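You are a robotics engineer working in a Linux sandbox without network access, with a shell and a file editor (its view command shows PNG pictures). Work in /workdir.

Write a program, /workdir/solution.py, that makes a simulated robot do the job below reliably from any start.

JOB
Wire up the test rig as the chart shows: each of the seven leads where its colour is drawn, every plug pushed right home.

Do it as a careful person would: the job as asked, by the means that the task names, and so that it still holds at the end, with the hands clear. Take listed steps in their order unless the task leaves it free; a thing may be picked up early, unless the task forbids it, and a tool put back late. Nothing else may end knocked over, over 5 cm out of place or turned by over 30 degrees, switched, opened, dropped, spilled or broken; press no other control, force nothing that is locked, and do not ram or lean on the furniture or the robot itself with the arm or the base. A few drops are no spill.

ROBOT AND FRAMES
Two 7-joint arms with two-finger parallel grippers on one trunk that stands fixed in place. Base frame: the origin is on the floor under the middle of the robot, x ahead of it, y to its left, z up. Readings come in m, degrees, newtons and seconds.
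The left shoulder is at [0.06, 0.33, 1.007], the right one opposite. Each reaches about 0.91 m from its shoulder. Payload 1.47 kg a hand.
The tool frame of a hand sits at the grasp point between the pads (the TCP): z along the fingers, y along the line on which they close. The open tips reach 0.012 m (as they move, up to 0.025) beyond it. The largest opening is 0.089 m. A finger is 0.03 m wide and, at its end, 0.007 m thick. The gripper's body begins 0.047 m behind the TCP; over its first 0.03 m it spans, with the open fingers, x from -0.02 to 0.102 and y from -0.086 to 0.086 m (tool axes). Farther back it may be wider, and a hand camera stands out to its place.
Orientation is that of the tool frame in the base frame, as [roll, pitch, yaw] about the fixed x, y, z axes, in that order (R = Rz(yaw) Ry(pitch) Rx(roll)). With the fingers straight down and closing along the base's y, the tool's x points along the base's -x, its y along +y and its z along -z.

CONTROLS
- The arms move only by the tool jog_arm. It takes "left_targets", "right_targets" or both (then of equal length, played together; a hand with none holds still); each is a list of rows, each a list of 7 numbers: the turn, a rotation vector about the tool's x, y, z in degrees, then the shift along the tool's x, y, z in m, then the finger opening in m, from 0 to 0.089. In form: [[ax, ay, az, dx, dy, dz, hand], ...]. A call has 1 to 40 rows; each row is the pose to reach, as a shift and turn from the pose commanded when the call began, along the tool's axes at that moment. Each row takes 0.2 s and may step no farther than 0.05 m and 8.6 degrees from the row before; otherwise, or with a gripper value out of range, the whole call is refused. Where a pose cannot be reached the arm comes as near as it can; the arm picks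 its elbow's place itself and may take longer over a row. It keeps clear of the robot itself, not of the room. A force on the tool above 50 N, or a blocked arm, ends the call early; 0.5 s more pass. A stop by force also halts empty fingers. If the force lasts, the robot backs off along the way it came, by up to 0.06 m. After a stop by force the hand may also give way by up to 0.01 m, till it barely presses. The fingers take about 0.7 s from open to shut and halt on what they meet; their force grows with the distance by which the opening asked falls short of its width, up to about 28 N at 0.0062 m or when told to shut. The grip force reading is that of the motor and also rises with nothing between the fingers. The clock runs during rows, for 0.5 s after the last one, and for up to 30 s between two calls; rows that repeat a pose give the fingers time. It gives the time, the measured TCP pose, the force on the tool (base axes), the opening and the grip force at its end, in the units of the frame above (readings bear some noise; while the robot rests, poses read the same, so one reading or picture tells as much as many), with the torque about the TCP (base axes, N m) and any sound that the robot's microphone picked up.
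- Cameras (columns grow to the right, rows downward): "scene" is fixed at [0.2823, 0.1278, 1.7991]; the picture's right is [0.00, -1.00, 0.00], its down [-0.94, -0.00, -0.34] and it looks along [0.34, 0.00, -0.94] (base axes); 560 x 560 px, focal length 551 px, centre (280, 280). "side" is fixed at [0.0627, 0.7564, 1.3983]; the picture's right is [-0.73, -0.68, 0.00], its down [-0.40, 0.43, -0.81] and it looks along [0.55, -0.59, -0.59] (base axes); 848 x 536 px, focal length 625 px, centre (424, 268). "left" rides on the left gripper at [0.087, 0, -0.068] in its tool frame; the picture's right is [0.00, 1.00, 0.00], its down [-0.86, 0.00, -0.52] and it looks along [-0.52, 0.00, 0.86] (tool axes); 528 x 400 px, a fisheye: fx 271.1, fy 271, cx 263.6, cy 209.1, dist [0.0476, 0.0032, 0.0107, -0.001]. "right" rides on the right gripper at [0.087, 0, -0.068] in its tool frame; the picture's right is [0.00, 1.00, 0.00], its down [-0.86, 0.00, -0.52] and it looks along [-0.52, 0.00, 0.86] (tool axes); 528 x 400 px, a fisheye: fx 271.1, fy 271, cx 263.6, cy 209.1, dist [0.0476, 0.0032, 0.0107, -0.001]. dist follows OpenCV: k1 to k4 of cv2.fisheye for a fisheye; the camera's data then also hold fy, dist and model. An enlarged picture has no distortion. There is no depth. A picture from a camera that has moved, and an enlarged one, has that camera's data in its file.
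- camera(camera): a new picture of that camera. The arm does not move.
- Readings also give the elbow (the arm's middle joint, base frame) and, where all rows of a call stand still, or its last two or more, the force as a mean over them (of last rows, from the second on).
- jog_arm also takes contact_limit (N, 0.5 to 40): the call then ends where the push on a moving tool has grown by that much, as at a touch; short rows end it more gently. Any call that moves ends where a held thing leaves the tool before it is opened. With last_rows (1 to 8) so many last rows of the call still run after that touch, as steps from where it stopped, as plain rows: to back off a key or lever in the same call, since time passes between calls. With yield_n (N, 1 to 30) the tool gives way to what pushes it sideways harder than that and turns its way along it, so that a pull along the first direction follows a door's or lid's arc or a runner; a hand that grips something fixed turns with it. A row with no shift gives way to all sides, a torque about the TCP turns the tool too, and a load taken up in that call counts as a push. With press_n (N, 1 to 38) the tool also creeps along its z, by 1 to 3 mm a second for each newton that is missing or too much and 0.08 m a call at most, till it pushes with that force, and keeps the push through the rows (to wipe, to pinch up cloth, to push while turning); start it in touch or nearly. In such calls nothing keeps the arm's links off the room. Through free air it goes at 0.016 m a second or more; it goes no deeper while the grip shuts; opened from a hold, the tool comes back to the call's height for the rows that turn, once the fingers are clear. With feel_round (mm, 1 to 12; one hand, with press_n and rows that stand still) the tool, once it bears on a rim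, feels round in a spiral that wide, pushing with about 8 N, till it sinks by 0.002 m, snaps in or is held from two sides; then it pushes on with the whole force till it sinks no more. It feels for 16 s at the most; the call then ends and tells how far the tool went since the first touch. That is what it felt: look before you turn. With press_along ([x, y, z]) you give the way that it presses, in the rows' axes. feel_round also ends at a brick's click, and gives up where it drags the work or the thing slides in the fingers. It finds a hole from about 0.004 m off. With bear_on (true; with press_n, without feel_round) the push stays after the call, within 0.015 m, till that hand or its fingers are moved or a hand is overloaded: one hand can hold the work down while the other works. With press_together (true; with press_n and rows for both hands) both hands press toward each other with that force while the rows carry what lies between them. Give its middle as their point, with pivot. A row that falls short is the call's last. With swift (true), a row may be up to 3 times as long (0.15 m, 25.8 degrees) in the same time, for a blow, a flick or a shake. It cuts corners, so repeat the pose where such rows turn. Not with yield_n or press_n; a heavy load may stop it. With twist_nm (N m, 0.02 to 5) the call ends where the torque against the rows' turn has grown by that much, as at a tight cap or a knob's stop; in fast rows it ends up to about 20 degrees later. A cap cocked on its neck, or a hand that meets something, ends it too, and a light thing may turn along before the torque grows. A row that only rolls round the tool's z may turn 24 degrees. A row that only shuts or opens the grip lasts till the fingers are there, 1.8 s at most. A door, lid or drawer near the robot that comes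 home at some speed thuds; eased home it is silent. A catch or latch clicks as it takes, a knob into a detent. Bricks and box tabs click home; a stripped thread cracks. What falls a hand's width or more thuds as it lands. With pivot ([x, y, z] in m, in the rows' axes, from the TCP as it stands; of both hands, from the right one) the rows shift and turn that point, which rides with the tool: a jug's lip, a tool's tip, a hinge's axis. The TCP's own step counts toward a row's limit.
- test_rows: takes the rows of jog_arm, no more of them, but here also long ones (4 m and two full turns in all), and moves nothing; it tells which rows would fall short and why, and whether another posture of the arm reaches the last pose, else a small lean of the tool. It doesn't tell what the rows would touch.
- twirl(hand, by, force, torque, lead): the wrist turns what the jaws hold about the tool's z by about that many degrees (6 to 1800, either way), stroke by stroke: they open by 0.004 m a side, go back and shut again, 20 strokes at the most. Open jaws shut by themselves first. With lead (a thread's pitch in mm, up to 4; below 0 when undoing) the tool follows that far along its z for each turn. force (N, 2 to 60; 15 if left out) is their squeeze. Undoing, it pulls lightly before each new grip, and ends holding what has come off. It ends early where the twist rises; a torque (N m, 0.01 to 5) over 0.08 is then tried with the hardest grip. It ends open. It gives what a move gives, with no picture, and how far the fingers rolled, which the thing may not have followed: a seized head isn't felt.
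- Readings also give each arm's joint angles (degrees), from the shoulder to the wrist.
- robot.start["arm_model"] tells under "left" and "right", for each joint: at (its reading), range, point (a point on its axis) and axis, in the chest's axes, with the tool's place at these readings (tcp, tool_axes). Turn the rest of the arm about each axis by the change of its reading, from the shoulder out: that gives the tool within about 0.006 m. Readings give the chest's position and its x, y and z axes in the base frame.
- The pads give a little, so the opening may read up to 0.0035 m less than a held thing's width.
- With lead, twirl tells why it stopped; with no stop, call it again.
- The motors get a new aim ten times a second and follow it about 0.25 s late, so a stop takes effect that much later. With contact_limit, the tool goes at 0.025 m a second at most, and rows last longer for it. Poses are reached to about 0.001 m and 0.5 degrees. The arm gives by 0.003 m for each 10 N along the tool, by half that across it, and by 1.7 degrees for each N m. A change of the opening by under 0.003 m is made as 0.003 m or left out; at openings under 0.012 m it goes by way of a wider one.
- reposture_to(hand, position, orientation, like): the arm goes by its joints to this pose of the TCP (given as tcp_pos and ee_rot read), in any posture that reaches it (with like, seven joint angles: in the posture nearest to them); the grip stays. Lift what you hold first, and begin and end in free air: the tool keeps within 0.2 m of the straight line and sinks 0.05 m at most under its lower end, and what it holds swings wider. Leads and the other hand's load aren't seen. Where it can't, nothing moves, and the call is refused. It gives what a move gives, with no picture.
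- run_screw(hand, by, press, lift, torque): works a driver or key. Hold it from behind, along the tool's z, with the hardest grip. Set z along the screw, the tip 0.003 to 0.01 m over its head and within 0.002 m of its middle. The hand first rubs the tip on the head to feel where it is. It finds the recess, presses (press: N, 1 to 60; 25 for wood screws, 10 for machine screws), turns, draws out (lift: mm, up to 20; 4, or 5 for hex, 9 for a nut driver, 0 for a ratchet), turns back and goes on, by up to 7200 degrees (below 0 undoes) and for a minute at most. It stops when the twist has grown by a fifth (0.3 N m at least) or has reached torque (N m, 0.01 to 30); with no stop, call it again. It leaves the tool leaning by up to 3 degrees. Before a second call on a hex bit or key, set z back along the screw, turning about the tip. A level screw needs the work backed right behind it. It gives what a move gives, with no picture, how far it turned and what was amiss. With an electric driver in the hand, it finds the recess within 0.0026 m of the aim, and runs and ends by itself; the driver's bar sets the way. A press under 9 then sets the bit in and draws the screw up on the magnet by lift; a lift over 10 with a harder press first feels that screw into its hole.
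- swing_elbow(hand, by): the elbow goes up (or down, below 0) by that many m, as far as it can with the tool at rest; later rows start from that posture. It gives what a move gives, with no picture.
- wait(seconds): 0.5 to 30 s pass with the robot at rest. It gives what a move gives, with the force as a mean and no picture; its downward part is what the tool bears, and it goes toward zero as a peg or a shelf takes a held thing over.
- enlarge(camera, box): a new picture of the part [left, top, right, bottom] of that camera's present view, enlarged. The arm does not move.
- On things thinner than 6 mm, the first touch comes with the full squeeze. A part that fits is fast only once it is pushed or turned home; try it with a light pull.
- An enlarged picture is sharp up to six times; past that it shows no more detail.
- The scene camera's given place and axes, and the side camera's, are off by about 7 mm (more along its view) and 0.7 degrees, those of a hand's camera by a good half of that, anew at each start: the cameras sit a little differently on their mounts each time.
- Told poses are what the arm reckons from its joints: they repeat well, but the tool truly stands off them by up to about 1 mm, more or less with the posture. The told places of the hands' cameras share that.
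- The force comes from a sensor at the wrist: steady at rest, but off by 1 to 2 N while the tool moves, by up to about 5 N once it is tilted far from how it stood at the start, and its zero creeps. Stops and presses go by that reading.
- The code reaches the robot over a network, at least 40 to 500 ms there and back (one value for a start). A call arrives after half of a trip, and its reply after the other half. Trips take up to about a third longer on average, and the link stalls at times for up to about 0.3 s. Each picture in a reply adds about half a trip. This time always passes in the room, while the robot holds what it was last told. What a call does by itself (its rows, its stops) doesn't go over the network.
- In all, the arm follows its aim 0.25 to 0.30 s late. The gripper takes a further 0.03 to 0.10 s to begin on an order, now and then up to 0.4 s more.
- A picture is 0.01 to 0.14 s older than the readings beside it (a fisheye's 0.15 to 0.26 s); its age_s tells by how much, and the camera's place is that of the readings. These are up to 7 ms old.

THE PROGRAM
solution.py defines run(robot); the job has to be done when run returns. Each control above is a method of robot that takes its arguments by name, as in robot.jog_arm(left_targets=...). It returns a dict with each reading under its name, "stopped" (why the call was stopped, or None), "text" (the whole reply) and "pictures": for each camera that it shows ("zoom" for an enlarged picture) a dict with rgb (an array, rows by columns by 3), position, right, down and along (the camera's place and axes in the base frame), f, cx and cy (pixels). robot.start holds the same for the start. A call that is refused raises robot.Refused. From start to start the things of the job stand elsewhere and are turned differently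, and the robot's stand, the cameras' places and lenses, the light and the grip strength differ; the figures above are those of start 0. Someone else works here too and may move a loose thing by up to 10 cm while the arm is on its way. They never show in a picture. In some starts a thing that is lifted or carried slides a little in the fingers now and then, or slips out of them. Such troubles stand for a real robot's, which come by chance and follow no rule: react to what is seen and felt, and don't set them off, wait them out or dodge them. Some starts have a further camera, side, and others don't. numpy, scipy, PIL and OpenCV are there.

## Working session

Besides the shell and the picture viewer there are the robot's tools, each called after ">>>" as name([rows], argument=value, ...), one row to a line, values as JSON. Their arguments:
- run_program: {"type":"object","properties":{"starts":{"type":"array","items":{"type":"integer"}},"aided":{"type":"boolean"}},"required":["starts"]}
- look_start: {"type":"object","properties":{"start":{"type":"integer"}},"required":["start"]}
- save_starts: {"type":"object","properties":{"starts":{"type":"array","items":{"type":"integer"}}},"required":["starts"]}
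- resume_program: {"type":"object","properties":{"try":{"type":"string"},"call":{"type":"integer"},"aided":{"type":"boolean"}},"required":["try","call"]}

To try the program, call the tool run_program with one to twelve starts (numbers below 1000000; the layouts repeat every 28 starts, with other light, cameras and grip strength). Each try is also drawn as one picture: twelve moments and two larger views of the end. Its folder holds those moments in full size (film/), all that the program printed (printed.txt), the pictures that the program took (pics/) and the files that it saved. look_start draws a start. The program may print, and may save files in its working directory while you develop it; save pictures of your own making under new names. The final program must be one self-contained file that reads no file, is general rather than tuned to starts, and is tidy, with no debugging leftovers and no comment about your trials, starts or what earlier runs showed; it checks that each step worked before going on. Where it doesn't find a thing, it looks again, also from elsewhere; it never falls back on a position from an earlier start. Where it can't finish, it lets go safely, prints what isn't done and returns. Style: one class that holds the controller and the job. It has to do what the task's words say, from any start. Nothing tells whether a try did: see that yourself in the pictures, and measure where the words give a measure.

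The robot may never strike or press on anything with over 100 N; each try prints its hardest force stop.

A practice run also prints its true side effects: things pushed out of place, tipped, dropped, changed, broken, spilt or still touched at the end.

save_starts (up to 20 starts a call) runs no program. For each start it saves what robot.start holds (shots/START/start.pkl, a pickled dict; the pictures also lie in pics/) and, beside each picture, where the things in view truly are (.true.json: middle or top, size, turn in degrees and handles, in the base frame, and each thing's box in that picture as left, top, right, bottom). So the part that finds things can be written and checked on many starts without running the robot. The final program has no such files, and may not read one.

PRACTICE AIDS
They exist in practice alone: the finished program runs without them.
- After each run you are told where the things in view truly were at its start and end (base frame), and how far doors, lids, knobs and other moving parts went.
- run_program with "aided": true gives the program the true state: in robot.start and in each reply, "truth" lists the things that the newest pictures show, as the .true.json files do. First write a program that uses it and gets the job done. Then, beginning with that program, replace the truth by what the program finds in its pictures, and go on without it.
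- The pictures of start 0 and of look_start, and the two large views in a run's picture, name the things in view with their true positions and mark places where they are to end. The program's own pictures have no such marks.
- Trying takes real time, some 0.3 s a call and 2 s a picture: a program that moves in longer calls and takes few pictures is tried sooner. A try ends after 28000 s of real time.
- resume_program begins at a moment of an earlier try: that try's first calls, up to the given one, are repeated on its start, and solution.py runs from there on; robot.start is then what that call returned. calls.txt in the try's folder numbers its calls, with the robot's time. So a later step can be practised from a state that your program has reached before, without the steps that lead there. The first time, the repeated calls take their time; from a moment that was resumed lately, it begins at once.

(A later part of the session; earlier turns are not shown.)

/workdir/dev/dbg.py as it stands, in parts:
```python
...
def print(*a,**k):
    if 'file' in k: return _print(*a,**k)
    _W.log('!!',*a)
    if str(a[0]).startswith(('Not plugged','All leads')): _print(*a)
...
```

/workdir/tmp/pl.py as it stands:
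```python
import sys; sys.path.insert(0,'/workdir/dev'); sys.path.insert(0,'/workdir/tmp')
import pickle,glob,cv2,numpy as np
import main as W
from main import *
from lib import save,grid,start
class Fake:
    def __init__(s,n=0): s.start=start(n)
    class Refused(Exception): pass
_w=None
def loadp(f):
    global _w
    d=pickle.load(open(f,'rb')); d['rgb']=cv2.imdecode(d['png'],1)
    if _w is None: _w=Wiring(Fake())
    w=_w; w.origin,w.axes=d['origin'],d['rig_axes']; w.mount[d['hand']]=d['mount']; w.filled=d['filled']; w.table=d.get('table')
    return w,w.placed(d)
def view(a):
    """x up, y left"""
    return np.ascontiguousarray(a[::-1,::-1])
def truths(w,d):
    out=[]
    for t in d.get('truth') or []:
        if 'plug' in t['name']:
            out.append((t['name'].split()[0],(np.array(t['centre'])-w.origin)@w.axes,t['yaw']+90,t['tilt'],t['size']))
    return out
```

>>> run_program(starts=[20,22,25,15], aided=true)

```text
start 20: the program ran to its end; ended at 1019 s after 536 calls; force stops 0; side effects: none; picture: runs/038_start20/film.png
truly, at the start (base frame, m): black lead middle [0.494, 0.28, 0.753]; black plug middle [0.374, 0.317, 0.756], turned -108.0 degrees; black plug middle [0.363, 0.285, 0.756], turned -108.0 degrees; red lead middle [0.496, 0.43, 0.757]; red plug middle [0.377, 0.393, 0.756], turned -71.0 degrees; red plug middle [0.388, 0.361, 0.756], turned -71.0 degrees; yellow lead middle [0.563, 0.367, 0.753]; yellow plug middle [0.462, 0.449, 0.756], turned -121.0 degrees; yellow plug middle [0.444, 0.42, 0.756], turned -121.0 degrees; grey lead middle [0.652, 0.492, 0.753]; grey plug middle [0.532, 0.531, 0.756], turned -100.0 degrees; grey plug middle [0.526, 0.498, 0.756], turned -100.0 degrees; white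 lead middle [0.514, -0.113, 0.752]; white plug middle [0.39, -0.092, 0.754], turned -92.0 degrees; white plug middle [0.389, -0.126, 0.754], turned -92.0 degrees; blue lead middle [0.589, -0.277, 0.752]
truly, at the end (base frame, m): black lead middle [0.565, 0.252, 0.836]; black plug middle [0.467, 0.225, 0.795], turned -180.0 degrees; black plug middle [0.567, 0.193, 0.829], turned -89.0 degrees; red lead middle [0.631, 0.178, 0.858]; red plug middle [0.567, 0.107, 0.803], turned 180.0 degrees; red plug middle [0.567, 0.228, 0.829], turned -91.0 degrees; yellow lead middle [0.563, 0.158, 0.873]; yellow plug middle [0.567, 0.069, 0.803], turned -180.0 degrees; yellow plug middle [0.467, 0.182, 0.795], turned -90.0 degrees; grey lead middle [0.512, 0.166, 0.865]; grey plug middle [0.443, 0.06, 0.794], turned -180.0 degrees; grey plug middle [0.567, 0.158, 0.83], turned -90.0 degrees; white lead middle [0.522, 0.068, 0.837]; white plug middle [0.443, 0.024, 0.794], turned -90.0 degrees; white plug middle [0.466, 0.138, 0.796], turned -90.0 degrees; blue lead middle [0.56, -0.045, 0.864]
All leads are plugged in.

start 22: the program ran to its end; ended at 1698 s after 952 calls; force stops 1, the hardest at 50 N; side effects: none; picture: runs/038_start22/film.png
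truly, at the start (base frame, m): black lead middle [0.6, 0.187, 0.753]; black plug middle [0.473, 0.163, 0.756], turned -73.0 degrees; black plug middle [0.483, 0.131, 0.756], turned -71.0 degrees; red lead middle [0.581, 0.231, 0.753]; red plug middle [0.448, 0.235, 0.756], turned -84.0 degrees; red plug middle [0.458, 0.206, 0.756], turned -87.0 degrees; yellow lead middle [0.668, 0.233, 0.754]; yellow plug middle [0.576, 0.318, 0.756], turned -117.0 degrees; yellow plug middle [0.536, 0.272, 0.756], turned -113.0 degrees; grey lead middle [0.559, 0.418, 0.753]; grey plug middle [0.435, 0.397, 0.756], turned -73.0 degrees; grey plug middle [0.445, 0.365, 0.756], turned -73.0 degrees; white lead middle [0.536, -0.272, 0.753]; white plug middle [0.405, -0.242, 0.754], turned -98.0 degrees; white plug middle [0.422, -0.278, 0.754], turned -105.0 degrees; blue lead middle [0.665, -0.291, 0.755]
truly, at the end (base frame, m): black lead middle [0.565, 0.055, 0.878]; black plug middle [0.617, 0.043, 0.829], turned 2.0 degrees; black plug middle [0.517, 0.075, 0.795], turned 0.0 degrees; red lead middle [0.588, 0.04, 0.873]; red plug middle [0.617, -0.043, 0.803], turned -179.0 degrees; red plug middle [0.617, 0.078, 0.829], turned -90.0 degrees; yellow lead middle [0.584, -0.002, 0.89]; yellow plug middle [0.617, -0.081, 0.804], turned -175.0 degrees; yellow plug middle [0.517, 0.032, 0.796], turned -91.0 degrees; grey lead middle [0.602, -0.026, 0.88]; grey plug middle [0.622, 0.015, 0.859], turned -58.0 degrees; grey plug middle [0.615, 0.008, 0.833], turned -87.0 degrees; white lead middle [0.561, -0.113, 0.829]; white plug middle [0.493, -0.126, 0.794], turned -89.0 degrees; white plug middle [0.517, -0.014, 0.796], turned -93.0 degrees; blue lead middle [0.599,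 -0.23, 0.805]
            ^^^^^^^^^^^^^^^^^^^^^^^^^^
KeyError: 'time cap'

start 25: the program ran to its end; ended at 1144 s after 589 calls; force stops 0; side effects: none; picture: runs/038_start25/film.png
truly, at the start (base frame, m): black lead middle [0.646, 0.258, 0.753]; black plug middle [0.517, 0.257, 0.756], turned -82.0 degrees; black plug middle [0.522, 0.223, 0.756], turned -82.0 degrees; red lead middle [0.714, 0.375, 0.754]; red plug middle [0.591, 0.333, 0.756], turned -64.0 degrees; red plug middle [0.607, 0.302, 0.756], turned -64.0 degrees; yellow lead middle [0.595, 0.26, 0.759]; yellow plug middle [0.496, 0.34, 0.756], turned -122.0 degrees; yellow plug middle [0.478, 0.311, 0.756], turned -122.0 degrees; grey lead middle [0.676, 0.433, 0.753]; grey plug middle [0.563, 0.49, 0.756], turned -109.0 degrees; grey plug middle [0.553, 0.458, 0.756], turned -109.0 degrees; white lead middle [0.64, -0.188, 0.752]; white plug middle [0.524, -0.141, 0.754], turned -104.0 degrees; white plug middle [0.515, -0.174, 0.754], turned -104.0 degrees; blue lead middle [0.681, -0.293, 0.752]
truly, at the end (base frame, m): black lead middle [0.67, 0.147, 0.881]; black plug middle [0.667, 0.143, 0.829], turned -89.0 degrees; black plug middle [0.567, 0.175, 0.795], turned 1.0 degrees; red lead middle [0.734, 0.118, 0.86]; red plug middle [0.667, 0.057, 0.803], turned -180.0 degrees; red plug middle [0.667, 0.178, 0.829], turned -90.0 degrees; yellow lead middle [0.65, 0.128, 0.871]; yellow plug middle [0.667, 0.019, 0.803], turned 0.0 degrees; yellow plug middle [0.567, 0.132, 0.795], turned 90.0 degrees; grey lead middle [0.643, 0.106, 0.871]; grey plug middle [0.543, 0.01, 0.795], turned 180.0 degrees; grey plug middle [0.667, 0.108, 0.83], turned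 -90.0 degrees; white lead middle [0.624, 0.016, 0.849]; white plug middle [0.543, -0.026, 0.794], turned -90.0 degrees; white plug middle [0.568, 0.088, 0.796], turned -91.0 degrees; blue lead middle [0.66, -0.095, 0.864]
All leads are plugged in.

start 15: the program ran to its end; ended at 1674 s after 1004 calls; force stops 3, the hardest at 50 N; side effects: tr yellow lead is still touched; picture: runs/038_start15/film.png
truly, at the start (base frame, m): black lead middle [0.669, 0.13, 0.757]; black plug middle [0.552, 0.172, 0.756], turned -111.0 degrees; black plug middle [0.539, 0.14, 0.756], turned -111.0 degrees; red lead middle [0.606, 0.183, 0.753]; red plug middle [0.488, 0.235, 0.756], turned -106.0 degrees; red plug middle [0.478, 0.203, 0.756], turned -106.0 degrees; yellow lead middle [0.552, 0.286, 0.753]; yellow plug middle [0.425, 0.308, 0.756], turned -92.0 degrees; yellow plug middle [0.424, 0.274, 0.756], turned -92.0 degrees; grey lead middle [0.567, 0.363, 0.753]; grey plug middle [0.444, 0.395, 0.756], turned -97.0 degrees; grey plug middle [0.44, 0.361, 0.756], turned -97.0 degrees; white lead middle [0.645, -0.289, 0.752]; white plug middle [0.526, -0.249, 0.754], turned -100.0 degrees; white plug middle [0.519, -0.283, 0.754], turned -100.0 degrees; blue lead middle [0.537, -0.378, 0.752]
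truly, at the end (base frame, m): black lead middle [0.616, 0.095, 0.823]; black plug middle [0.617, 0.043, 0.829], turned -89.0 degrees; black plug middle [0.517, 0.075, 0.795], turned 1.0 degrees; red lead middle [0.678, 0.026, 0.836]; red plug middle [0.617, -0.043, 0.803], turned -179.0 degrees; red plug middle [0.617, 0.078, 0.829], turned -92.0 degrees; yellow lead middle [0.604, 0.013, 0.843]; yellow plug middle [0.617, -0.081, 0.803], turned -177.0 degrees; yellow plug middle [0.517, 0.032, 0.795], turned -92.0 degrees; grey lead middle [0.586, 0.079, 0.851]; grey plug middle [0.617, 0.008, 0.833], turned -179.0 degrees; grey plug middle [0.557, 0.142, 0.757], turned -105.0 degrees; white lead middle [0.645, -0.289, 0.752]; white plug middle [0.526, -0.249, 0.754], turned -100.0 degrees; white plug middle [0.519, -0.283, 0.754], turned -100.0 degrees; blue lead middle [0.537, -0.378, 0.752]
            ^^^^^^^^^^^^^^^^^^^^^^^^^^
KeyError: 'time cap'
```

```bash
cd /workdir; W=600 python tmp/sm.py runs/038_start*/log.txt | grep -v ": T[e]*([^)]*) ok$"; grep -h "PUSH supply 12V\|PUSH hub 12V" runs/038_start{15,22}/log.txt | cut -c1-260; cat tmp/lg.py; tail -qn1 runs/038_start*/log.txt
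```

```text
--- 038_start15
136 jig -: S(24,95,348) S(-1,129,336) T(6,143,332) ok
296 hub 12V: N(3,79,332) N(-9,80,344) N(-26,79,344) N(-31,80,348) N(-50,83,344) N(-56,83,348) ANEW POP FAIL FAIL FAIL !plug did not go in
475 supply 12V: T(24,230,160) FAIL FAIL FAIL !row 1 steps farther th S(24,100,344) T(-42,160,336) FAIL FAIL FAIL !plug did not go in S(-40,160,336) N(-60,186,336) N(-62,186,336) == S(4,116,328) T(-29,222,340) FAIL FAIL FAIL !plug did not go in T(-26,229,0) !something lies under f S(-9,113,64) N(-30,
--- 038_start20
293 hub 1: N(-71,-273,356) S(-95,-270,356) S(-88,-344,0) T(-90,-374,4) ok
426 purple phone: Se(-23,-492,80) T(-53,-476,68) ok
498 pink phone: T(-2,-405,48) ok !!! All leads are plugg
--- 038_start22
103 supply -: S(-43,108,340) T(-40,148,332) ok
151 jig -: S(-23,95,352) T(7,132,336) ok
288 meter COM: T(72,280,260) FAIL POP ok
336 hub 12V: ANEW POP ok == ANEW !held thing left tool; 
425 supply 12V: == ==
524 hub 12V: ==
597 hub 1: S(-108,-276,352) T(-75,-419,28) ok
647 jig DATA: S(-97,-322,352) S(-62,-402,32) T(-90,-422,36) ok
712 hub 2: S(-62,-284,52) T(-30,-387,72) ok
788 hub 3: N(19,-260,24) N(19,-268,24) S(20,-271,28) T(-2,-340,48) ok
858 pink phone: T(96,-300,356) FAIL FAIL FAIL !plug did not go in
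--- 038_start25
106 supply -: T(-37,125,8) THUD ok
137 jig -: N(-35,78,356) S(-28,103,344) T(-34,148,332) ok
337 hub 1: S(-39,-278,348) T(-61,-346,348) ok
466 purple phone: Se(-91,-468,60) T(-64,-474,60) ok
544 pink phone: T(-8,-368,36) ok !!! All leads are plugg
  PUSH supply 12V L60 OK (-0.7,-0.6)0.8:4 1.4:7 2.5:9 2.9:11 3.6:13 (-1.5,-0.4)7.8:11* 7.8:15 | miss [ 0.  -0.6]
  PUSH supply 12V L60 FAIL (-1.2,-0.6)-0.1:4 0.8:7 1.6:8 2.4:11 2.8:13 3.1:15 4.6:17 (-2.1,-0.2)4.7:21 | 7.3:4 7.2:7 7.3:11 7.3:14 7.5:16 7.9:18 (-1.5,-0.3)8.0:23 | miss [ 0.  -0.2]
  PUSH supply 12V L60 FAIL (-1.2,-0.6)-0.6:5 -0.0:7 1.2:9 1.8:11 2.1:13 2.5:16 4.1:16 (-2.0,-0.4)4.2:21 | 4.2:3 4.2:8 4.2:10 4.0:13 4.4:15 (-1.5,-0.8)4.9:19 | miss [ 0.  -0.2]
  PUSH supply 12V L64 FAIL (-1.1,-0.4)-0.0:4 0.9:7 1.8:8 2.6:11 2.8:13 3.5:16 5.0:17 (-2.4,-0.3)5.1:19 | 6.6:4 6.5:6 6.4:10 6.5:13 6.7:15 (-0.7,-0.4)7.4:19 | miss [ 0.  -0.2]
  PUSH supply 12V L60 FAIL (-0.6,-0.7)0.2:4 1.1:7 2.3:8 2.8:11 3.0:12 3.8:16 5.4:17 (-1.3,-0.4)5.4:20 | 2.5:5 2.4:7 2.4:11 2.4:13 3.0:16 (4.0,-0.0)3.3:19 | miss [ 0.  -0.2]
  PUSH supply 12V L62 FAIL (-0.5,-0.8)0.5:6 0.9:7 2.3:9 2.5:11 3.1:13 3.3:15 5.1:17 (-1.6,-0.2)5.3:20 | 5.3:5 5.3:10 5.3:12 5.2:14 6.5:16 (0.1,-0.4)6.5:21 | miss [ 0.  -0.2]
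  PUSH supply 12V L64 FAIL (-1.0,-0.5)0.4:5 1.1:7 2.5:9 2.9:11 3.3:13 3.6:15 5.3:17 (-1.9,0.1)5.4:21 | 6.1:5 6.1:7 6.0:12 6.2:14 6.8:16 (-0.3,-0.2)6.8:19 (-0.5,-0.1)6.7:21 | miss [ 0.  -0.2]
  PUSH supply 12V L68 FAIL (-1.0,-0.4)0.0:5 0.6:8 2.0:9 2.4:11 2.9:14 3.3:16 4.9:17 (-2.3,-0.1)4.9:21 | 5.6:5 5.6:8 5.5:11 5.7:13 6.0:16 (4.2,-0.4)6.0:19 | miss [ 0.  -0.2]
  PUSH supply 12V L62 FAIL (-0.9,-0.6)-0.2:4 0.7:7 1.7:8 2.1:11 2.5:13 3.2:16 4.5:17 (-1.9,-0.1)4.6:21 | 5.0:3 4.9:7 4.9:10 5.0:13 5.3:15 5.4:18 (-1.3,-0.5)5.4:21 | miss [ 0.  -0.2]
  PUSH supply 12V L60 FAIL (-0.7,-0.8)-0.3:5 0.4:7 1.8:9 2.2:11 2.7:14 4.3:15 (-1.4,-0.6)4.7:18 (-1.6,-0.3)4.7:21 | 3.9:5 3.8:7 3.8:10 4.0:14 4.1:16 (-0.8,-0.3)4.3:19 (-0.9,-0.3)4.3:21 | miss [ 0.  -0.2]
  PUSH supply 12V L58 FAIL (-0.7,-0.9)-0.0:5 0.3:7 1.6:9 2.1:12 2.7:14 4.6:15 4.6:17 (-1.5,-0.6)4.7:22 | 4.2:5 4.1:7 4.1:10 4.1:13 4.2:15 (2.8,-0.1)4.4:19 (2.5,-0.0)4.5:23 | miss [ 0.  -0.2]
  PUSH supply 12V L62 FAIL (0.0,-0.6)0.0:4 0.7:7 2.0:8 2.4:11 3.0:13 3.4:16 4.7:18 (-1.1,-0.4)4.7:20 | 4.7:3 4.6:7 4.6:9 4.6:13 4.8:15 5.1:18 (0.7,-0.1)5.1:21 | miss [ 0.  -0.2]
  PUSH supply 12V L62 FAIL (-0.8,-0.5)1.1:6 2.3:7 2.6:9 3.1:12 3.5:14 5.3:16 (-1.4,-0.4)5.3:19 (-1.5,-0.4)5.3:22 | 5.7:5 5.6:7 5.6:10 5.8:13 5.9:16 6.0:18 (-0.2,-0.1)6.0:22 | miss [ 0.  -0.2]
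  PUSH supply 12V L60 FAIL (-0.8,-0.2)0.7:5 1.7:7 2.6:8 3.1:11 3.5:13 3.9:15 5.7:16 (-1.9,-0.1)5.7:19 (-2.1,-0.0)5.8:22 | 3.1:4 3.0:8 3.0:10 3.3:14 3.6:16 (4.0,0.0)3.7:18 (3.9,0.1)3.7:21 | miss [ 0.  -0.2]
  PUSH supply 12V L62 FAIL (-1.1,-0.5)0.3:5 1.1:7 2.3:9 2.7:10 3.1:13 3.6:15 5.1:16 (-1.9,-0.2)5.1:20 | 5.7:4 5.7:6 5.6:9 5.9:13 6.2:15 6.4:17 (-0.3,-0.2)6.4:20 | miss [ 0.  -0.2]
  PUSH supply 12V L60 FAIL (-1.0,-0.6)0.5:4 1.1:6 2.3:8 2.8:11 3.2:12 3.8:15 5.4:16 (-1.8,-0.4)5.4:18 (-1.9,-0.4)5.5:22 | miss [ 0.  -0.2]
  PUSH supply 12V L60 OK (-0.6,-0.7)0.6:5 1.8:7 2.5:9 2.8:12 3.3:14 (-0.6,-0.6)7.7:11* 7.7:15 | miss [ 0.  -0.7]
  PUSH supply 12V L60 OK (-0.4,-0.6)0.9:4 1.8:7 2.8:8 3.7:12 3.8:14 (-0.8,-0.6)8.1:9* 8.4:15 | miss [ 0.  -0.6]
import sys,re
# lg.py run start from to : compact log between call numbers
f=f'runs/{sys.argv[1]}_start{sys.argv[2]}/log.txt'; a,b=int(sys.argv[3]),int(sys.argv[4]); n=0
for l in open(f):
    m=re.match(r'  (\d+) t=',l)
    if m: n=int(m.group(1))
    if a<=n<=b:
        l=re.sub(r' q=\[.*?\]','' if len(sys.argv)<6 else r'\g<0>',l.rstrip()); l=re.sub(r'stopped in row \d+ \(\w+ hand\): the force on the tool changed.*','touch',l)
        if re.search(r' (rest|aim)<',l) and 'heard' not in l: continue
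        print(l[:230])
END real 3601
END real 1721
END real 3606
END real 2084
```

```bash
cd /workdir && cat tmp/pv.py; grep -n "pic \|^==\|^>>\|!!\|detect" runs/038_start15/log.txt | awk -F: '$1>290 && $1<640' | cut -c1-150 | head -90
```

```text
import sys
from pl import *
# pv.py run start:pic ... : raw pictures side by side
ims=[]
for a in sys.argv[2:]:
    s,k=a.split(':'); f=glob.glob(f'runs/{sys.argv[1]}_start{s}/p{int(k):03d}_*.pkl')[0]
    im=cv2.imdecode(pickle.load(open(f,'rb'))['png'],1)[:,:,::-1]; im=cv2.resize(im,None,fx=400/im.shape[0],fy=400/im.shape[0],interpolation=cv2.INTER_AREA).copy()
    cv2.putText(im,a,(3,16),0,0.6,(0,0,255),2); ims.append(im)
rows=[[]]
for im in ims:
    if sum(i.shape[1] for i in rows[-1])+im.shape[1]>1860: rows.append([])
    rows[-1].append(im)
rows=[np.hstack(r) for r in rows]; W_=max(r.shape[1] for r in rows)
cv2.imwrite('tmp/m.png',np.vstack([np.pad(r,((0,0),(0,W_-r.shape[1]),(0,0))) for r in rows]))
292:  pic 41 find_plugs
293:  detect (-29,74,0 330 bar 0.77) (-77,34,10 270 bar 0.52) (-77,2,10 90 bar 0.51)
295:  pic 42 look_closely
296:  detect (-26,79,0 344 bar 1.14) (-76,27,10 92 bar 0.62) (5,70,10 164 bar 0.59) (-78,59,10 272 bar 0.48)
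297:>> take barrel [-26.  79.   0.] 344
299:>> shift barrel [-26.  79.   0.] 344
301:>> nudge barrel [-26.  79.   0.] 344
309:  pic 43 find_plugs
310:  detect (-33,76,0 330 bar 0.90) (-77,36,10 270 bar 0.48) (-77,4,10 90 bar 0.48)
312:  pic 44 look_closely
313:  detect (-31,80,0 348 bar 1.19) (2,72,0 164 bar 0.62) (-78,28,10 88 bar 0.59)
314:>> take barrel [-31.  80.   0.] 348
316:>> shift barrel [-31.  80.   0.] 348
318:>> nudge barrel [-31.  80.   0.] 348
326:  pic 45 find_plugs
327:  detect (-52,80,0 340 bar 0.91) (-77,33,10 270 bar 0.52) (-77,-1,10 90 bar 0.52)
329:  pic 46 look_closely
330:  detect (-50,83,0 344 bar 1.15) (-14,71,0 156 bar 0.60) (-74,44,10 268 bar 0.47)
331:>> take barrel [-50.  83.   0.] 344
333:>> shift barrel [-50.  83.   0.] 344
335:>> nudge barrel [-50.  83.   0.] 344
343:  pic 47 find_plugs
344:  detect (-58,81,0 340 bar 1.01) (-77,32,10 270 bar 0.54) (-77,0,10 90 bar 0.53)
346:  pic 48 look_closely
347:  detect (-56,83,0 348 bar 1.17) (-13,73,0 164 bar 0.59) (-74,44,10 268 bar 0.49) (-76,12,10 88 bar 0.45)
348:>> take barrel [-56.  83.   0.] 348
350:>> shift barrel [-56.  83.   0.] 348
352:>> nudge barrel [-56.  83.   0.] 348
357:>> lay_anew supply 12V
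369:  pic 49 gauge
383:  pic 50 gauge
397:  pic 51 gauge
413:!! grey lead: the plug did not go in
416:== grey supply 12V call 475 real 1739
420:  pic 52 find_plugs
421:  detect (25,229,0 160 bar 1.10) (-54,214,0 350 bar 1.05) (-23,202,0 150 bar 0.53) (-77,34,10 270 bar 0.52) (-77,-1,10 90 bar 0.51)
423:  pic 53 look_closely
424:  detect (24,230,0 160 bar 1.18) (-44,212,0 344 bar 0.85) (-41,251,0 344 bar 0.53) (-8,242,0 336 bar 0.51)
425:>> take barrel [ 24. 230.   0.] 160
432:  pic 54 gauge
445:  pic 55 gauge
458:  pic 56 gauge
472:!! grey to supply 12V: row 1 steps farther than a row can; nothing moved
478:  pic 57 find_plugs
479:  detect (26,129,0 220 bar 1.08) (25,100,0 340 bar 0.85) (63,91,0 170 bar 0.60) (80,104,0 60 bar 0.57) (97,170,0 110 bar 0.55)
481:  pic 58 look_closely
482:  detect (24,129,0 220 bar 1.20) (24,100,0 344 bar 1.09) (89,194,0 288 bar 0.59) (82,107,0 64 bar 0.57) (97,163,0 104 bar 0.56)
483:>> take barrel [ 24. 100.   0.] 344
485:>> take barrel [ 24. 129.   0.] 220
487:>> shift barrel [ 24. 100.   0.] 344
498:  pic 59 find_plugs
499:  detect (-42,160,0 340 bar 1.06) (24,131,0 220 bar 1.06) (-11,149,0 160 bar 0.57) (-77,35,10 270 bar 0.52) (-2,112,0 30 bar 0.51)
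501:  pic 60 look_closely
502:  detect (-42,160,0 336 bar 1.14) (23,132,0 224 bar 1.09) (-9,225,0 268 bar 0.57) (-12,149,0 164 bar 0.57) (-3,112,0 36 bar 0.55)
503:>> take barrel [-42. 160.   0.] 336
510:  pic 61 gauge
524:  pic 62 gauge
538:  pic 63 gauge
554:!! grey to supply 12V: the plug did not go in
560:  pic 64 find_plugs
561:  detect (-40,160,0 340 bar 1.07) (15,124,0 320 bar 0.95) (40,102,0 140 bar 0.65) (-7,150,0 170 bar 0.57) (-77,34,10 270 bar 0.54)
563:  pic 65 look_closely
564:  detect (-40,160,0 336 bar 1.20) (16,124,0 136 bar 0.90) (-7,150,0 172 bar 0.56) (-38,208,0 300 bar 0.56) (28,168,0 228 bar 0.55)
565:>> shift barrel [-40. 160.   0.] 336
576:  pic 66 find_plugs
577:  detect (-60,186,0 340 bar 1.09) (7,117,0 330 bar 1.06) (-29,175,0 160 bar 0.57) (36,103,0 160 bar 0.53) (-77,-1,10 90 bar 0.51)
579:  pic 67 look_closely
580:  detect (-60,186,0 336 bar 1.12) (5,117,0 144 bar 0.60) (-10,250,0 172 bar 0.57) (-30,176,0 164 bar 0.56) (-42,250,0 8 bar 0.55)
581:>> nudge barrel [-60. 186.   0.] 336
589:  pic 68 find_plugs
590:  detect (-63,187,0 340 bar 1.05) (5,115,0 330 bar 1.02) (-29,176,0 170 bar 0.59) (34,101,0 160 bar 0.54) (-77,35,10 270 bar 0.54)
592:  pic 69 look_closely
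593:  detect (-62,186,0 336 bar 1.12) (-5,249,0 168 bar 0.63) (-39,252,0 0 bar 0.61) (-32,176,0 164 bar 0.57) (8,197,0 232 bar 0.55)
594:>> nudge barrel [-62. 186.   0.] 336
599:== grey supply 12V call 729 real 2695
603:  pic 70 find_plugs
604:  detect (5,115,0 330 bar 1.06) (-63,190,0 340 bar 0.99) (-32,178,0 160 bar 0.62) (34,101,0 160 bar 0.55) (-77,8,10 90 bar 0.50)
606:  pic 71 look_closely
607:  detect (4,116,0 328 bar 1.18) (-37,178,0 316 bar 0.61) (34,103,0 160 bar 0.54) (-10,151,0 320 bar 0.53) (27,120,0 140 bar 0.53)
608:>> take barrel [  4. 116.   0.] 328
610:>> shift barrel [  4. 116.   0.] 328
621:  pic 72 find_plugs
622:  detect (-28,222,0 340 bar 1.03) (-72,192,0 30 bar 1.01) (-77,32,10 270 bar 0.52) (1,208,0 150 bar 0.50) (-77,0,10 90 bar 0.50)
624:  pic 73 look_closely
625:  detect (-73,190,0 32 bar 1.20) (-29,222,0 340 bar 1.11) (-46,261,0 292 bar 0.55) (1,206,0 148 bar 0.54) (-95,214,0 348 bar 0.52)
626:>> take barrel [-29. 222.   0.] 340
633:  pic 74 gauge
```

```bash
cd /workdir && python tmp/lg.py 038 22 205 440 | grep "pic \|^==\|^>>\|!!\|detect\|PUSH\|held\|heard" | cut -c1-220
```

```text
  pic 28 find_plugs
  detect (-77,367,0 20 bar 1.02) (-66,335,0 20 bar 1.01)
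  pic 29 look_closely
  detect (-76,367,0 16 bar 1.19) (-66,334,0 16 bar 1.17) (-19,349,0 196 bar 0.53) (-23,383,0 196 bar 0.52)
>> take barrel [-66. 334.   0.] 16
  pic 30 gauge
  held 32 lean 60/60 tip -7.0 -36.5 roll 0 true tilt 6 vs 5 err [-0.5  0.7  1.4]
  PUSH supply 12V L60 OK (-0.6,-0.7)0.6:5 1.8:7 2.5:9 2.8:12 3.3:14 (-0.6,-0.6)7.7:11* 7.7:15 | miss [ 0.  -0.7]
== yellow jig + call 230 real 783
  pic 31 find_plugs
  detect (25,191,0 310 ban 1.13) (77,266,0 300 ban 1.10) (49,163,0 130 ban 0.48)
  pic 32 look_closely
  detect (23,191,0 312 ban 1.21) (78,258,0 304 ban 1.02) (94,231,0 116 ban 0.61) (55,155,0 132 ban 0.57) (72,137,0 132 ban 0.46)
>> take banana [ 23. 191.   0.] 312
  pic 33 gauge
  held 47 lean 60/60 tip -2.7 -48.2 roll 0 true tilt 7 vs 5 err [-1.4  2.   0.5]
  PUSH jig + L60 OK (-0.7,-0.4)-1.1:10 (-2.0,-0.4)-1.2:9 (1.2,-0.5)-1.4:9 (-1.2,-1.9)-1.2:8 (-1.4,1.3)-1.2:8 (0.2,-1.7)-1.3:8 (0.2,0.9)-1.1:8 (-2.5,-2.2)-1.2:9 (-3.2,0.7)-1.1:9 (1.4,-1.6)-1.1:8 (2.0,0.7)-1.1:8 (-3.9,-0.6
== yellow meter COM call 288 real 1216
  pic 34 find_plugs
  detect (74,282,0 260 ban 1.10)
  pic 35 look_closely
  detect (72,280,0 260 ban 1.22) (64,234,0 80 ban 0.58) (60,210,0 80 ban 0.46)
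>> take banana [ 72. 280.   0.] 260
  pic 36 gauge
  held 38 lean 60/60 tip -6.0 -42.0 roll 0 true tilt 5 vs 5 err [0.  0.1 2.1]
  318 t=528 ease_off<ease_off l [105.8 -113.1 73.2 | -0 61.8 -0] F=[4.0, -3.2, -5.8] gap=12.0 heard: snap touch
  PUSH meter COM L60 FAIL (-0.2,0.3)3.0:6 6.8:3 7.5:6 7.8:8 8.7:10 9.1:12 9.3:14 9.7:17 (-1.1,0.3)9.9:20 | miss [ 0.  -0.7]
  319 t=530 deliver<take l [105.1 -112.9 106.7 | 0 62.0 -0] F=[0.2, -1.1, -1.2] gap=12.0 heard: pop
  pic 37 gauge
  held 35 lean 60/60 tip -6.5 -41.7 roll 0 true tilt 6 vs 5 err [-0.7 -0.1  2. ]
  PUSH meter COM L60 OK (-0.3,0.4)2.5:4 3.5:6 7.1:4 7.6:7 8.4:9 9.0:12 9.3:14 (-0.9,0.3)13.7:10* 13.7:14 | miss [0.  0.4]
== grey hub 12V call 336 real 1341
  pic 38 find_plugs
  detect
  pic 39 find_plugs
  detect (39,13,10 40 bar 0.68) (-79,45,10 270 bar 0.65) (-79,-52,10 90 bar 0.55) (-79,-20,10 90 bar 0.52) (-80,13,10 90 bar 0.51)
  pic 40 look_closely
  detect (41,26,10 52 bar 0.73) (81,71,10 224 bar 0.53)
  pic 41 look_closely
  detect
  pic 42 look_closely
  detect
>> take barrel [41. 26. 10.] 52
>> shift barrel [41. 26. 10.] 52
>> nudge barrel [41. 26. 10.] 52
>> lay_anew supply 12V
  361 t=608 lay_anew<lay_anew l [112.1 -24.9 132.5 | 0 59.8 -0] F=[-0.7, -0.8, -1.3] gap=12.0 heard: pop
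  pic 43 gauge
  held 31 lean 60/60 tip -10.2 -40.2 roll 0 true tilt 5 vs 5 err [-1.   0.7  0.7]
  PUSH supply 12V L60 OK (-0.4,-0.6)0.9:4 1.8:7 2.8:8 3.7:12 3.8:14 (-0.8,-0.6)8.1:9* 8.4:15 | miss [ 0.  -0.6]
== grey hub 12V call 380 real 1593
  pic 44 find_plugs
  detect
  pic 45 find_plugs
  detect (-80,45,10 270 bar 0.80) (-80,-54,10 90 bar 0.72) (-80,-14,10 90 bar 0.63)
  pic 46 look_closely
  detect
  pic 47 look_closely
  detect
  pic 48 look_closely
  detect
  pic 49 find_plugs
  detect (-79,-49,10 90 bar 0.56) (-79,67,10 270 bar 0.53) (-62,79,0 0 bar 0.50) (-27,78,0 180 bar 0.48) (-79,-15,10 270 bar 0.47)
  pic 50 look_closely
  detect
  pic 51 look_closely
  detect
  pic 52 look_closely
  detect
  pic 53 find_plugs
  detect
>> lay_anew supply 12V
  423 t=744 gauge<deliver l [-9.1 100.3 219.3 | -12 55.1 0] F=[0.3, -0.6, -0.8] gap=0.0 stopped in row 6 (left hand): the held thing left the tool; the commanded pose is now the measured one
!! grey lead: the left hand did not arrive (stopped in row 6 (left hand): the held thing left the tool; the commanded pose is now the measured one)
== grey supply 12V call 425 real 1737
  pic 54 find_plugs
  detect
  pic 55 find_plugs
  detect (-80,46,10 270 bar 0.81) (-80,-54,10 90 bar 0.73) (-80,-22,10 90 bar 0.63) (-80,12,10 90 bar 0.62)
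  pic 56 look_closely
  detect
  pic 57 look_closely
  detect
```

```bash
cd /workdir && python tmp/pv.py 038 15:33 15:35 15:42 15:48 15:49 15:52 15:57 15:60 22:30 22:31 22:38 22:39 22:45 22:49
```

```text
(no output)
```

View /workdir/tmp/m.png

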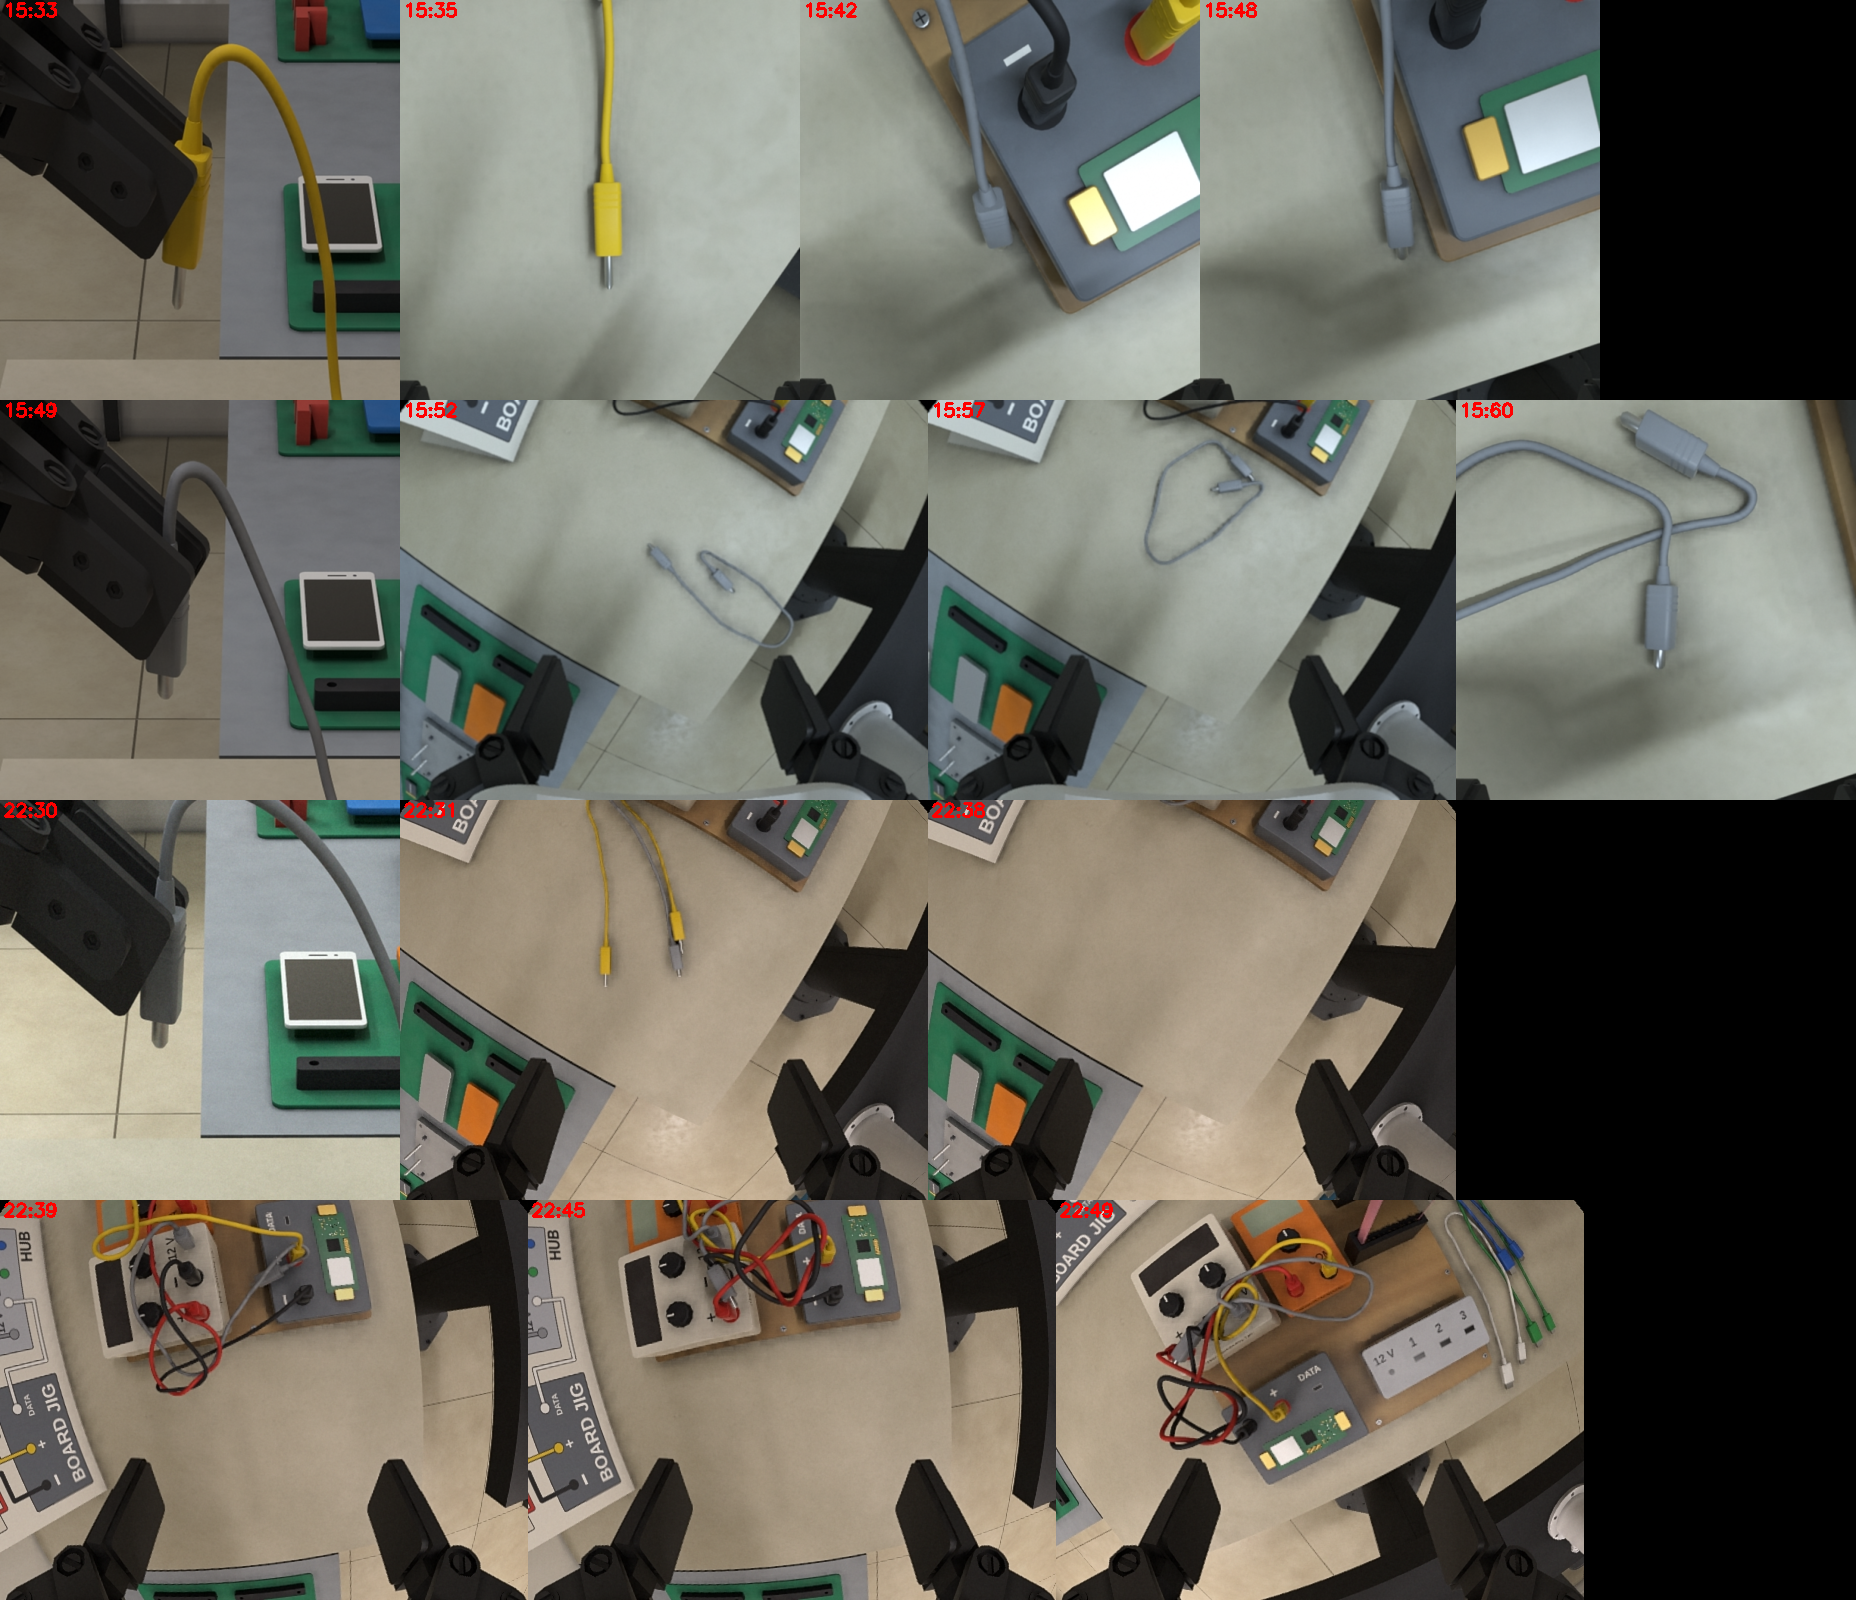

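```bash
cd /workdir && for f in runs/037_start*/log.txt; do echo $f $(tail -n1 $f) $(grep -o "^  [0-9]* t=" $f | tail -1) $(grep "== white" $f | head -1); done; ls runs/038_start15/ | grep -v "^p[0-9]\|^state"; ls runs/038_start15/film; cat tmp/zs.py
```

```text
runs/037_start13/log.txt END real 1914 671 t= == white jig DATA call 407 real 1145
runs/037_start14/log.txt END real 2178 618 t= == white jig DATA call 399 real 1442
runs/037_start15/log.txt END real 3601 1026 t= == white jig DATA call 394 real 1320
runs/037_start16/log.txt END real 3473 1025 t= == white jig DATA call 559 real 1835
runs/037_start17/log.txt END real 3080 859 t= == white jig DATA call 491 real 1640
runs/037_start19/log.txt END real 2703 814 t= == white jig DATA call 373 real 1166
runs/037_start20/log.txt END real 3269 876 t= == white jig DATA call 614 real 2439
runs/037_start21/log.txt END real 2529 765 t= == white jig DATA call 493 real 1617
runs/037_start22/log.txt END real 3605 1289 t= == white jig DATA call 369 real 1234
runs/037_start23/log.txt END real 2361 767 t= == white jig DATA call 446 real 1349
runs/037_start24/log.txt END real 2056 610 t= == white jig DATA call 358 real 1258
runs/037_start25/log.txt END real 3603 975 t= == white jig DATA call 487 real 1628
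calls.txt
film
film.png
lens.pkl
log.txt
pics
printed.txt
solution.py
00_0s.png
01_52s.png
02_103s.png
03_168s.png
04_262s.png
05_407s.png
06_563s.png
07_735s.png
08_905s.png
09_1117s.png
10_1378s.png
11_1674s.png
"""zs.py run : when the true height of a filled socket's plug changes"""
import sys
from pl import *
HOME={'jig':{'banana':45,'C':45},'hub':{'barrel':44,'A':44},'supply':{'banana':79,'barrel':80},'meter':{'banana':53},'pink':{'C':158},'purple':{'C':158}}
for d in sys.argv[1:]:
    last={}; out=[]
    for f in sorted(glob.glob(d+'/p*.pkl')):
        p=pickle.load(open(f,'rb'))
        for S in p['filled']:
            face,x,y,kind=SOCKETS[S]
            for t in p['truth'] or []:
                if t['name']==COLOURS[S]+' plug':
                    c=(np.array(t['centre'])-p['origin'])@p['rig_axes']
                    if np.hypot(c[0]-x,c[1]-y)<0.006 and c[2]<FACES[face][4]+0.04:
                        dz=round(t['centre'][2]*1e3-750-HOME[face][kind]); dz=0 if abs(dz)<=1 else dz
                        if dz!=last.get(S,0): out.append(f"{S} {dz:+d} at {f[-30:].split('/')[-1][:4]} ({p['job'][1]})")
                        last[S]=dz
    print(d[5:],'; '.join(out))
```

```bash
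cd /workdir && python - <<'EOF'
from PIL import Image
im=Image.open('runs/038_start15/film.png'); print(im.size)
for f in ['06_563s','11_1674s']: print(Image.open(f'runs/038_start15/film/{f}.png').size)
EOF
ls runs/038_start15/pics | tail -5; grep -n "pic " runs/038_start15/log.txt | tail -22 | awk '{printf "%s %s; ", $3,$4}'; grep "^==" runs/038_start15/log.txt
```

```text
(1280, 1000)
(640, 400)
(640, 400)
987_left.png
990_zoom.json
990_zoom.png
998_zoom.json
998_zoom.png
68 find_plugs; 69 look_closely; 70 find_plugs; 71 look_closely; 72 find_plugs; 73 look_closely; 74 gauge; 75 gauge; 76 gauge; 77 find_plugs; 78 look_closely; 79 find_plugs; 80 look_closely; 81 find_plugs; 82 look_closely; 83 find_plugs; 84 look_closely; 85 find_plugs; 86 look_closely; 87 gauge; 88 gauge; 89 gauge; == red supply + call 44 real 85
== red meter A call 73 real 175
== black supply - call 104 real 287
== black jig - call 136 real 395
== grey supply 12V call 201 real 644
== yellow jig + call 232 real 756
== yellow meter COM call 263 real 890
== grey hub 12V call 296 real 1015
== grey supply 12V call 475 real 1739
== grey supply 12V call 729 real 2695
== grey supply 12V call 905 real 3319
```

View /workdir/runs/038_start15/film.png

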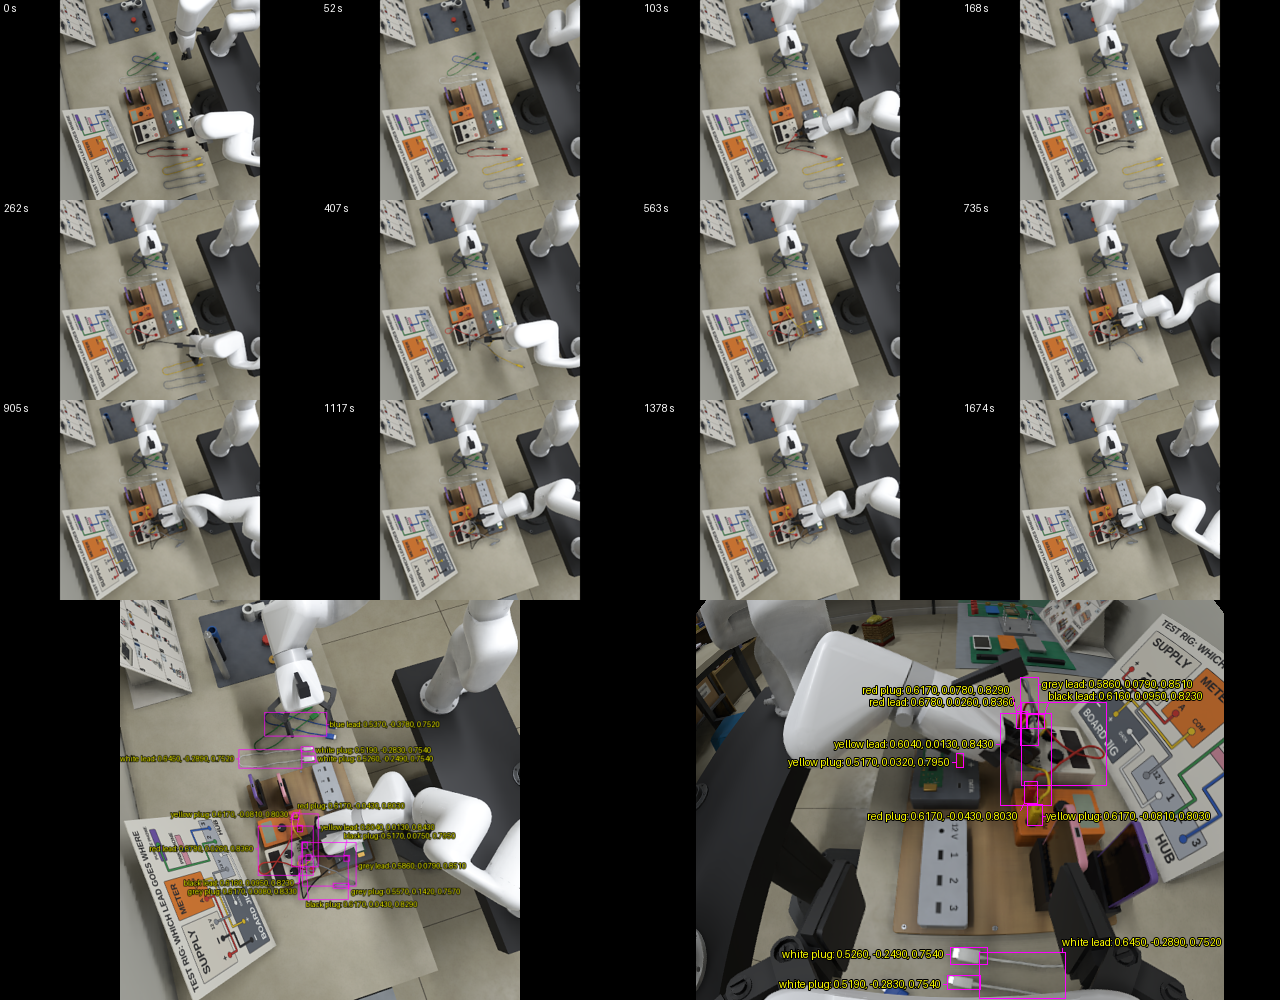

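```bash
cd /workdir && python tmp/lg.py 038 15 535 548 | cut -c1-200; echo; grep -h -B2 -A1 "above 50" runs/038_start*/log.txt | sed 's/ q=\[[^]]*\]//' | cut -c1-190; echo; python tmp/lg.py 038 22 858 952 | grep "held\|PUSH\|>>" | cut -c1-420
```

```text
  538 t=947 ease_off<ease_off l [111.0 -24.4 102.8 | 0 61.5 -0] F=[-0.5, 0.8, 2.0] gap=12.0 touch
  PUSH supply 12V L62 FAIL (-0.5,-0.8)0.5:6 0.9:7 2.3:9 2.5:11 3.1:13 3.3:15 5.1:17 (-1.6,-0.2)5.3:20 | 5.3:5 5.3:10 5.3:12 5.2:14 6.5:16 (0.1,-0.4)6.5:21 | miss [ 0.  -0.2]
  539 t=949 deliver<take l [111.4 -24.7 132.6 | 0 61.5 -0] F=[-0.7, 2.4, 0.3] gap=12.0
  540 t=952 gauge<deliver l [-10.3 100.9 215.1 | -12 54.9 0] F=[-0.8, 2.3, 0.3] gap=12.0
  pic 56 gauge
  held 26 lean 64/60 tip -10.7 -38.7 roll 0 true tilt 9 vs 9 err [-0.5  1.1  1.8]
  542 t=956 approach<push_in l [111.9 -24.4 139.6 | 0 64.1 -0] F=[-0.7, 2.4, 0.6] gap=12.0
  543 t=958 push_in<push_in l [111.6 -24.6 115.0 | 0 64.1 -0] F=[-0.7, 2.3, 0.8] gap=12.0
  544 t=960 peck<push_in l [110.7 -24.5 111.1 | 0 64.0 -0] F=[-1.0, 2.8, 0.9] gap=12.0 touch


>> take C [  96. -300.    0.] 356
  held 15 lean 60/68 tip -9.5 -30.2 roll 0
  PUSH pink phone L60 FAIL (0.4,-0.2)-0.1:6 (-0.8,-0.5)0.0:6 (0.4,-0.3)0.2:6 (-0.3,-1.1)0.2:6 (-0.2,0.5)0.5:6 (0.4,-1.5)0.0:6 (0.2,0.5)0.1:6 (-1.3,-1.7)0.3:6 (-2.0,0.7)0.8:6 0.8:9 1.7:11 2.3:13 2.3:16 (-3.5,0.3)2.3:19 (-3.7,0.2)1.
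  held 14 lean 60/68 tip -9.0 -30.0 roll 0
  PUSH pink phone L60 FAIL (-0.6,-0.1)0.2:7 (-1.0,-0.4)0.3:7 (0.6,-0.1)-0.2:6 (-0.1,-1.3)-0.1:6 (-0.5,0.9)-0.0:6 (0.3,-1.5)-0.0:6 (0.5,0.1)0.1:6 (-1.4,-1.7)-0.1:6 (-1.4,0.4)1.0:5 1.3:9 2.2:11 2.0:13 2.1:16 (-3.0,0.4)2.0:19 | miss 
  held 14 lean 60/68 tip -9.0 -30.0 roll 0
  PUSH pink phone L60 FAIL (-0.6,-0.6)0.5:7 (-2.0,-0.5)1.0:6 (0.3,-0.7)0.2:6 (-1.3,-1.6)0.4:7 (-1.7,0.5)1.1:6 1.7:10 2.4:11 2.4:14 (-3.1,0.5)2.4:18 (-3.0,0.5)2.4:21 | miss [ 0.4 -0.1]
```

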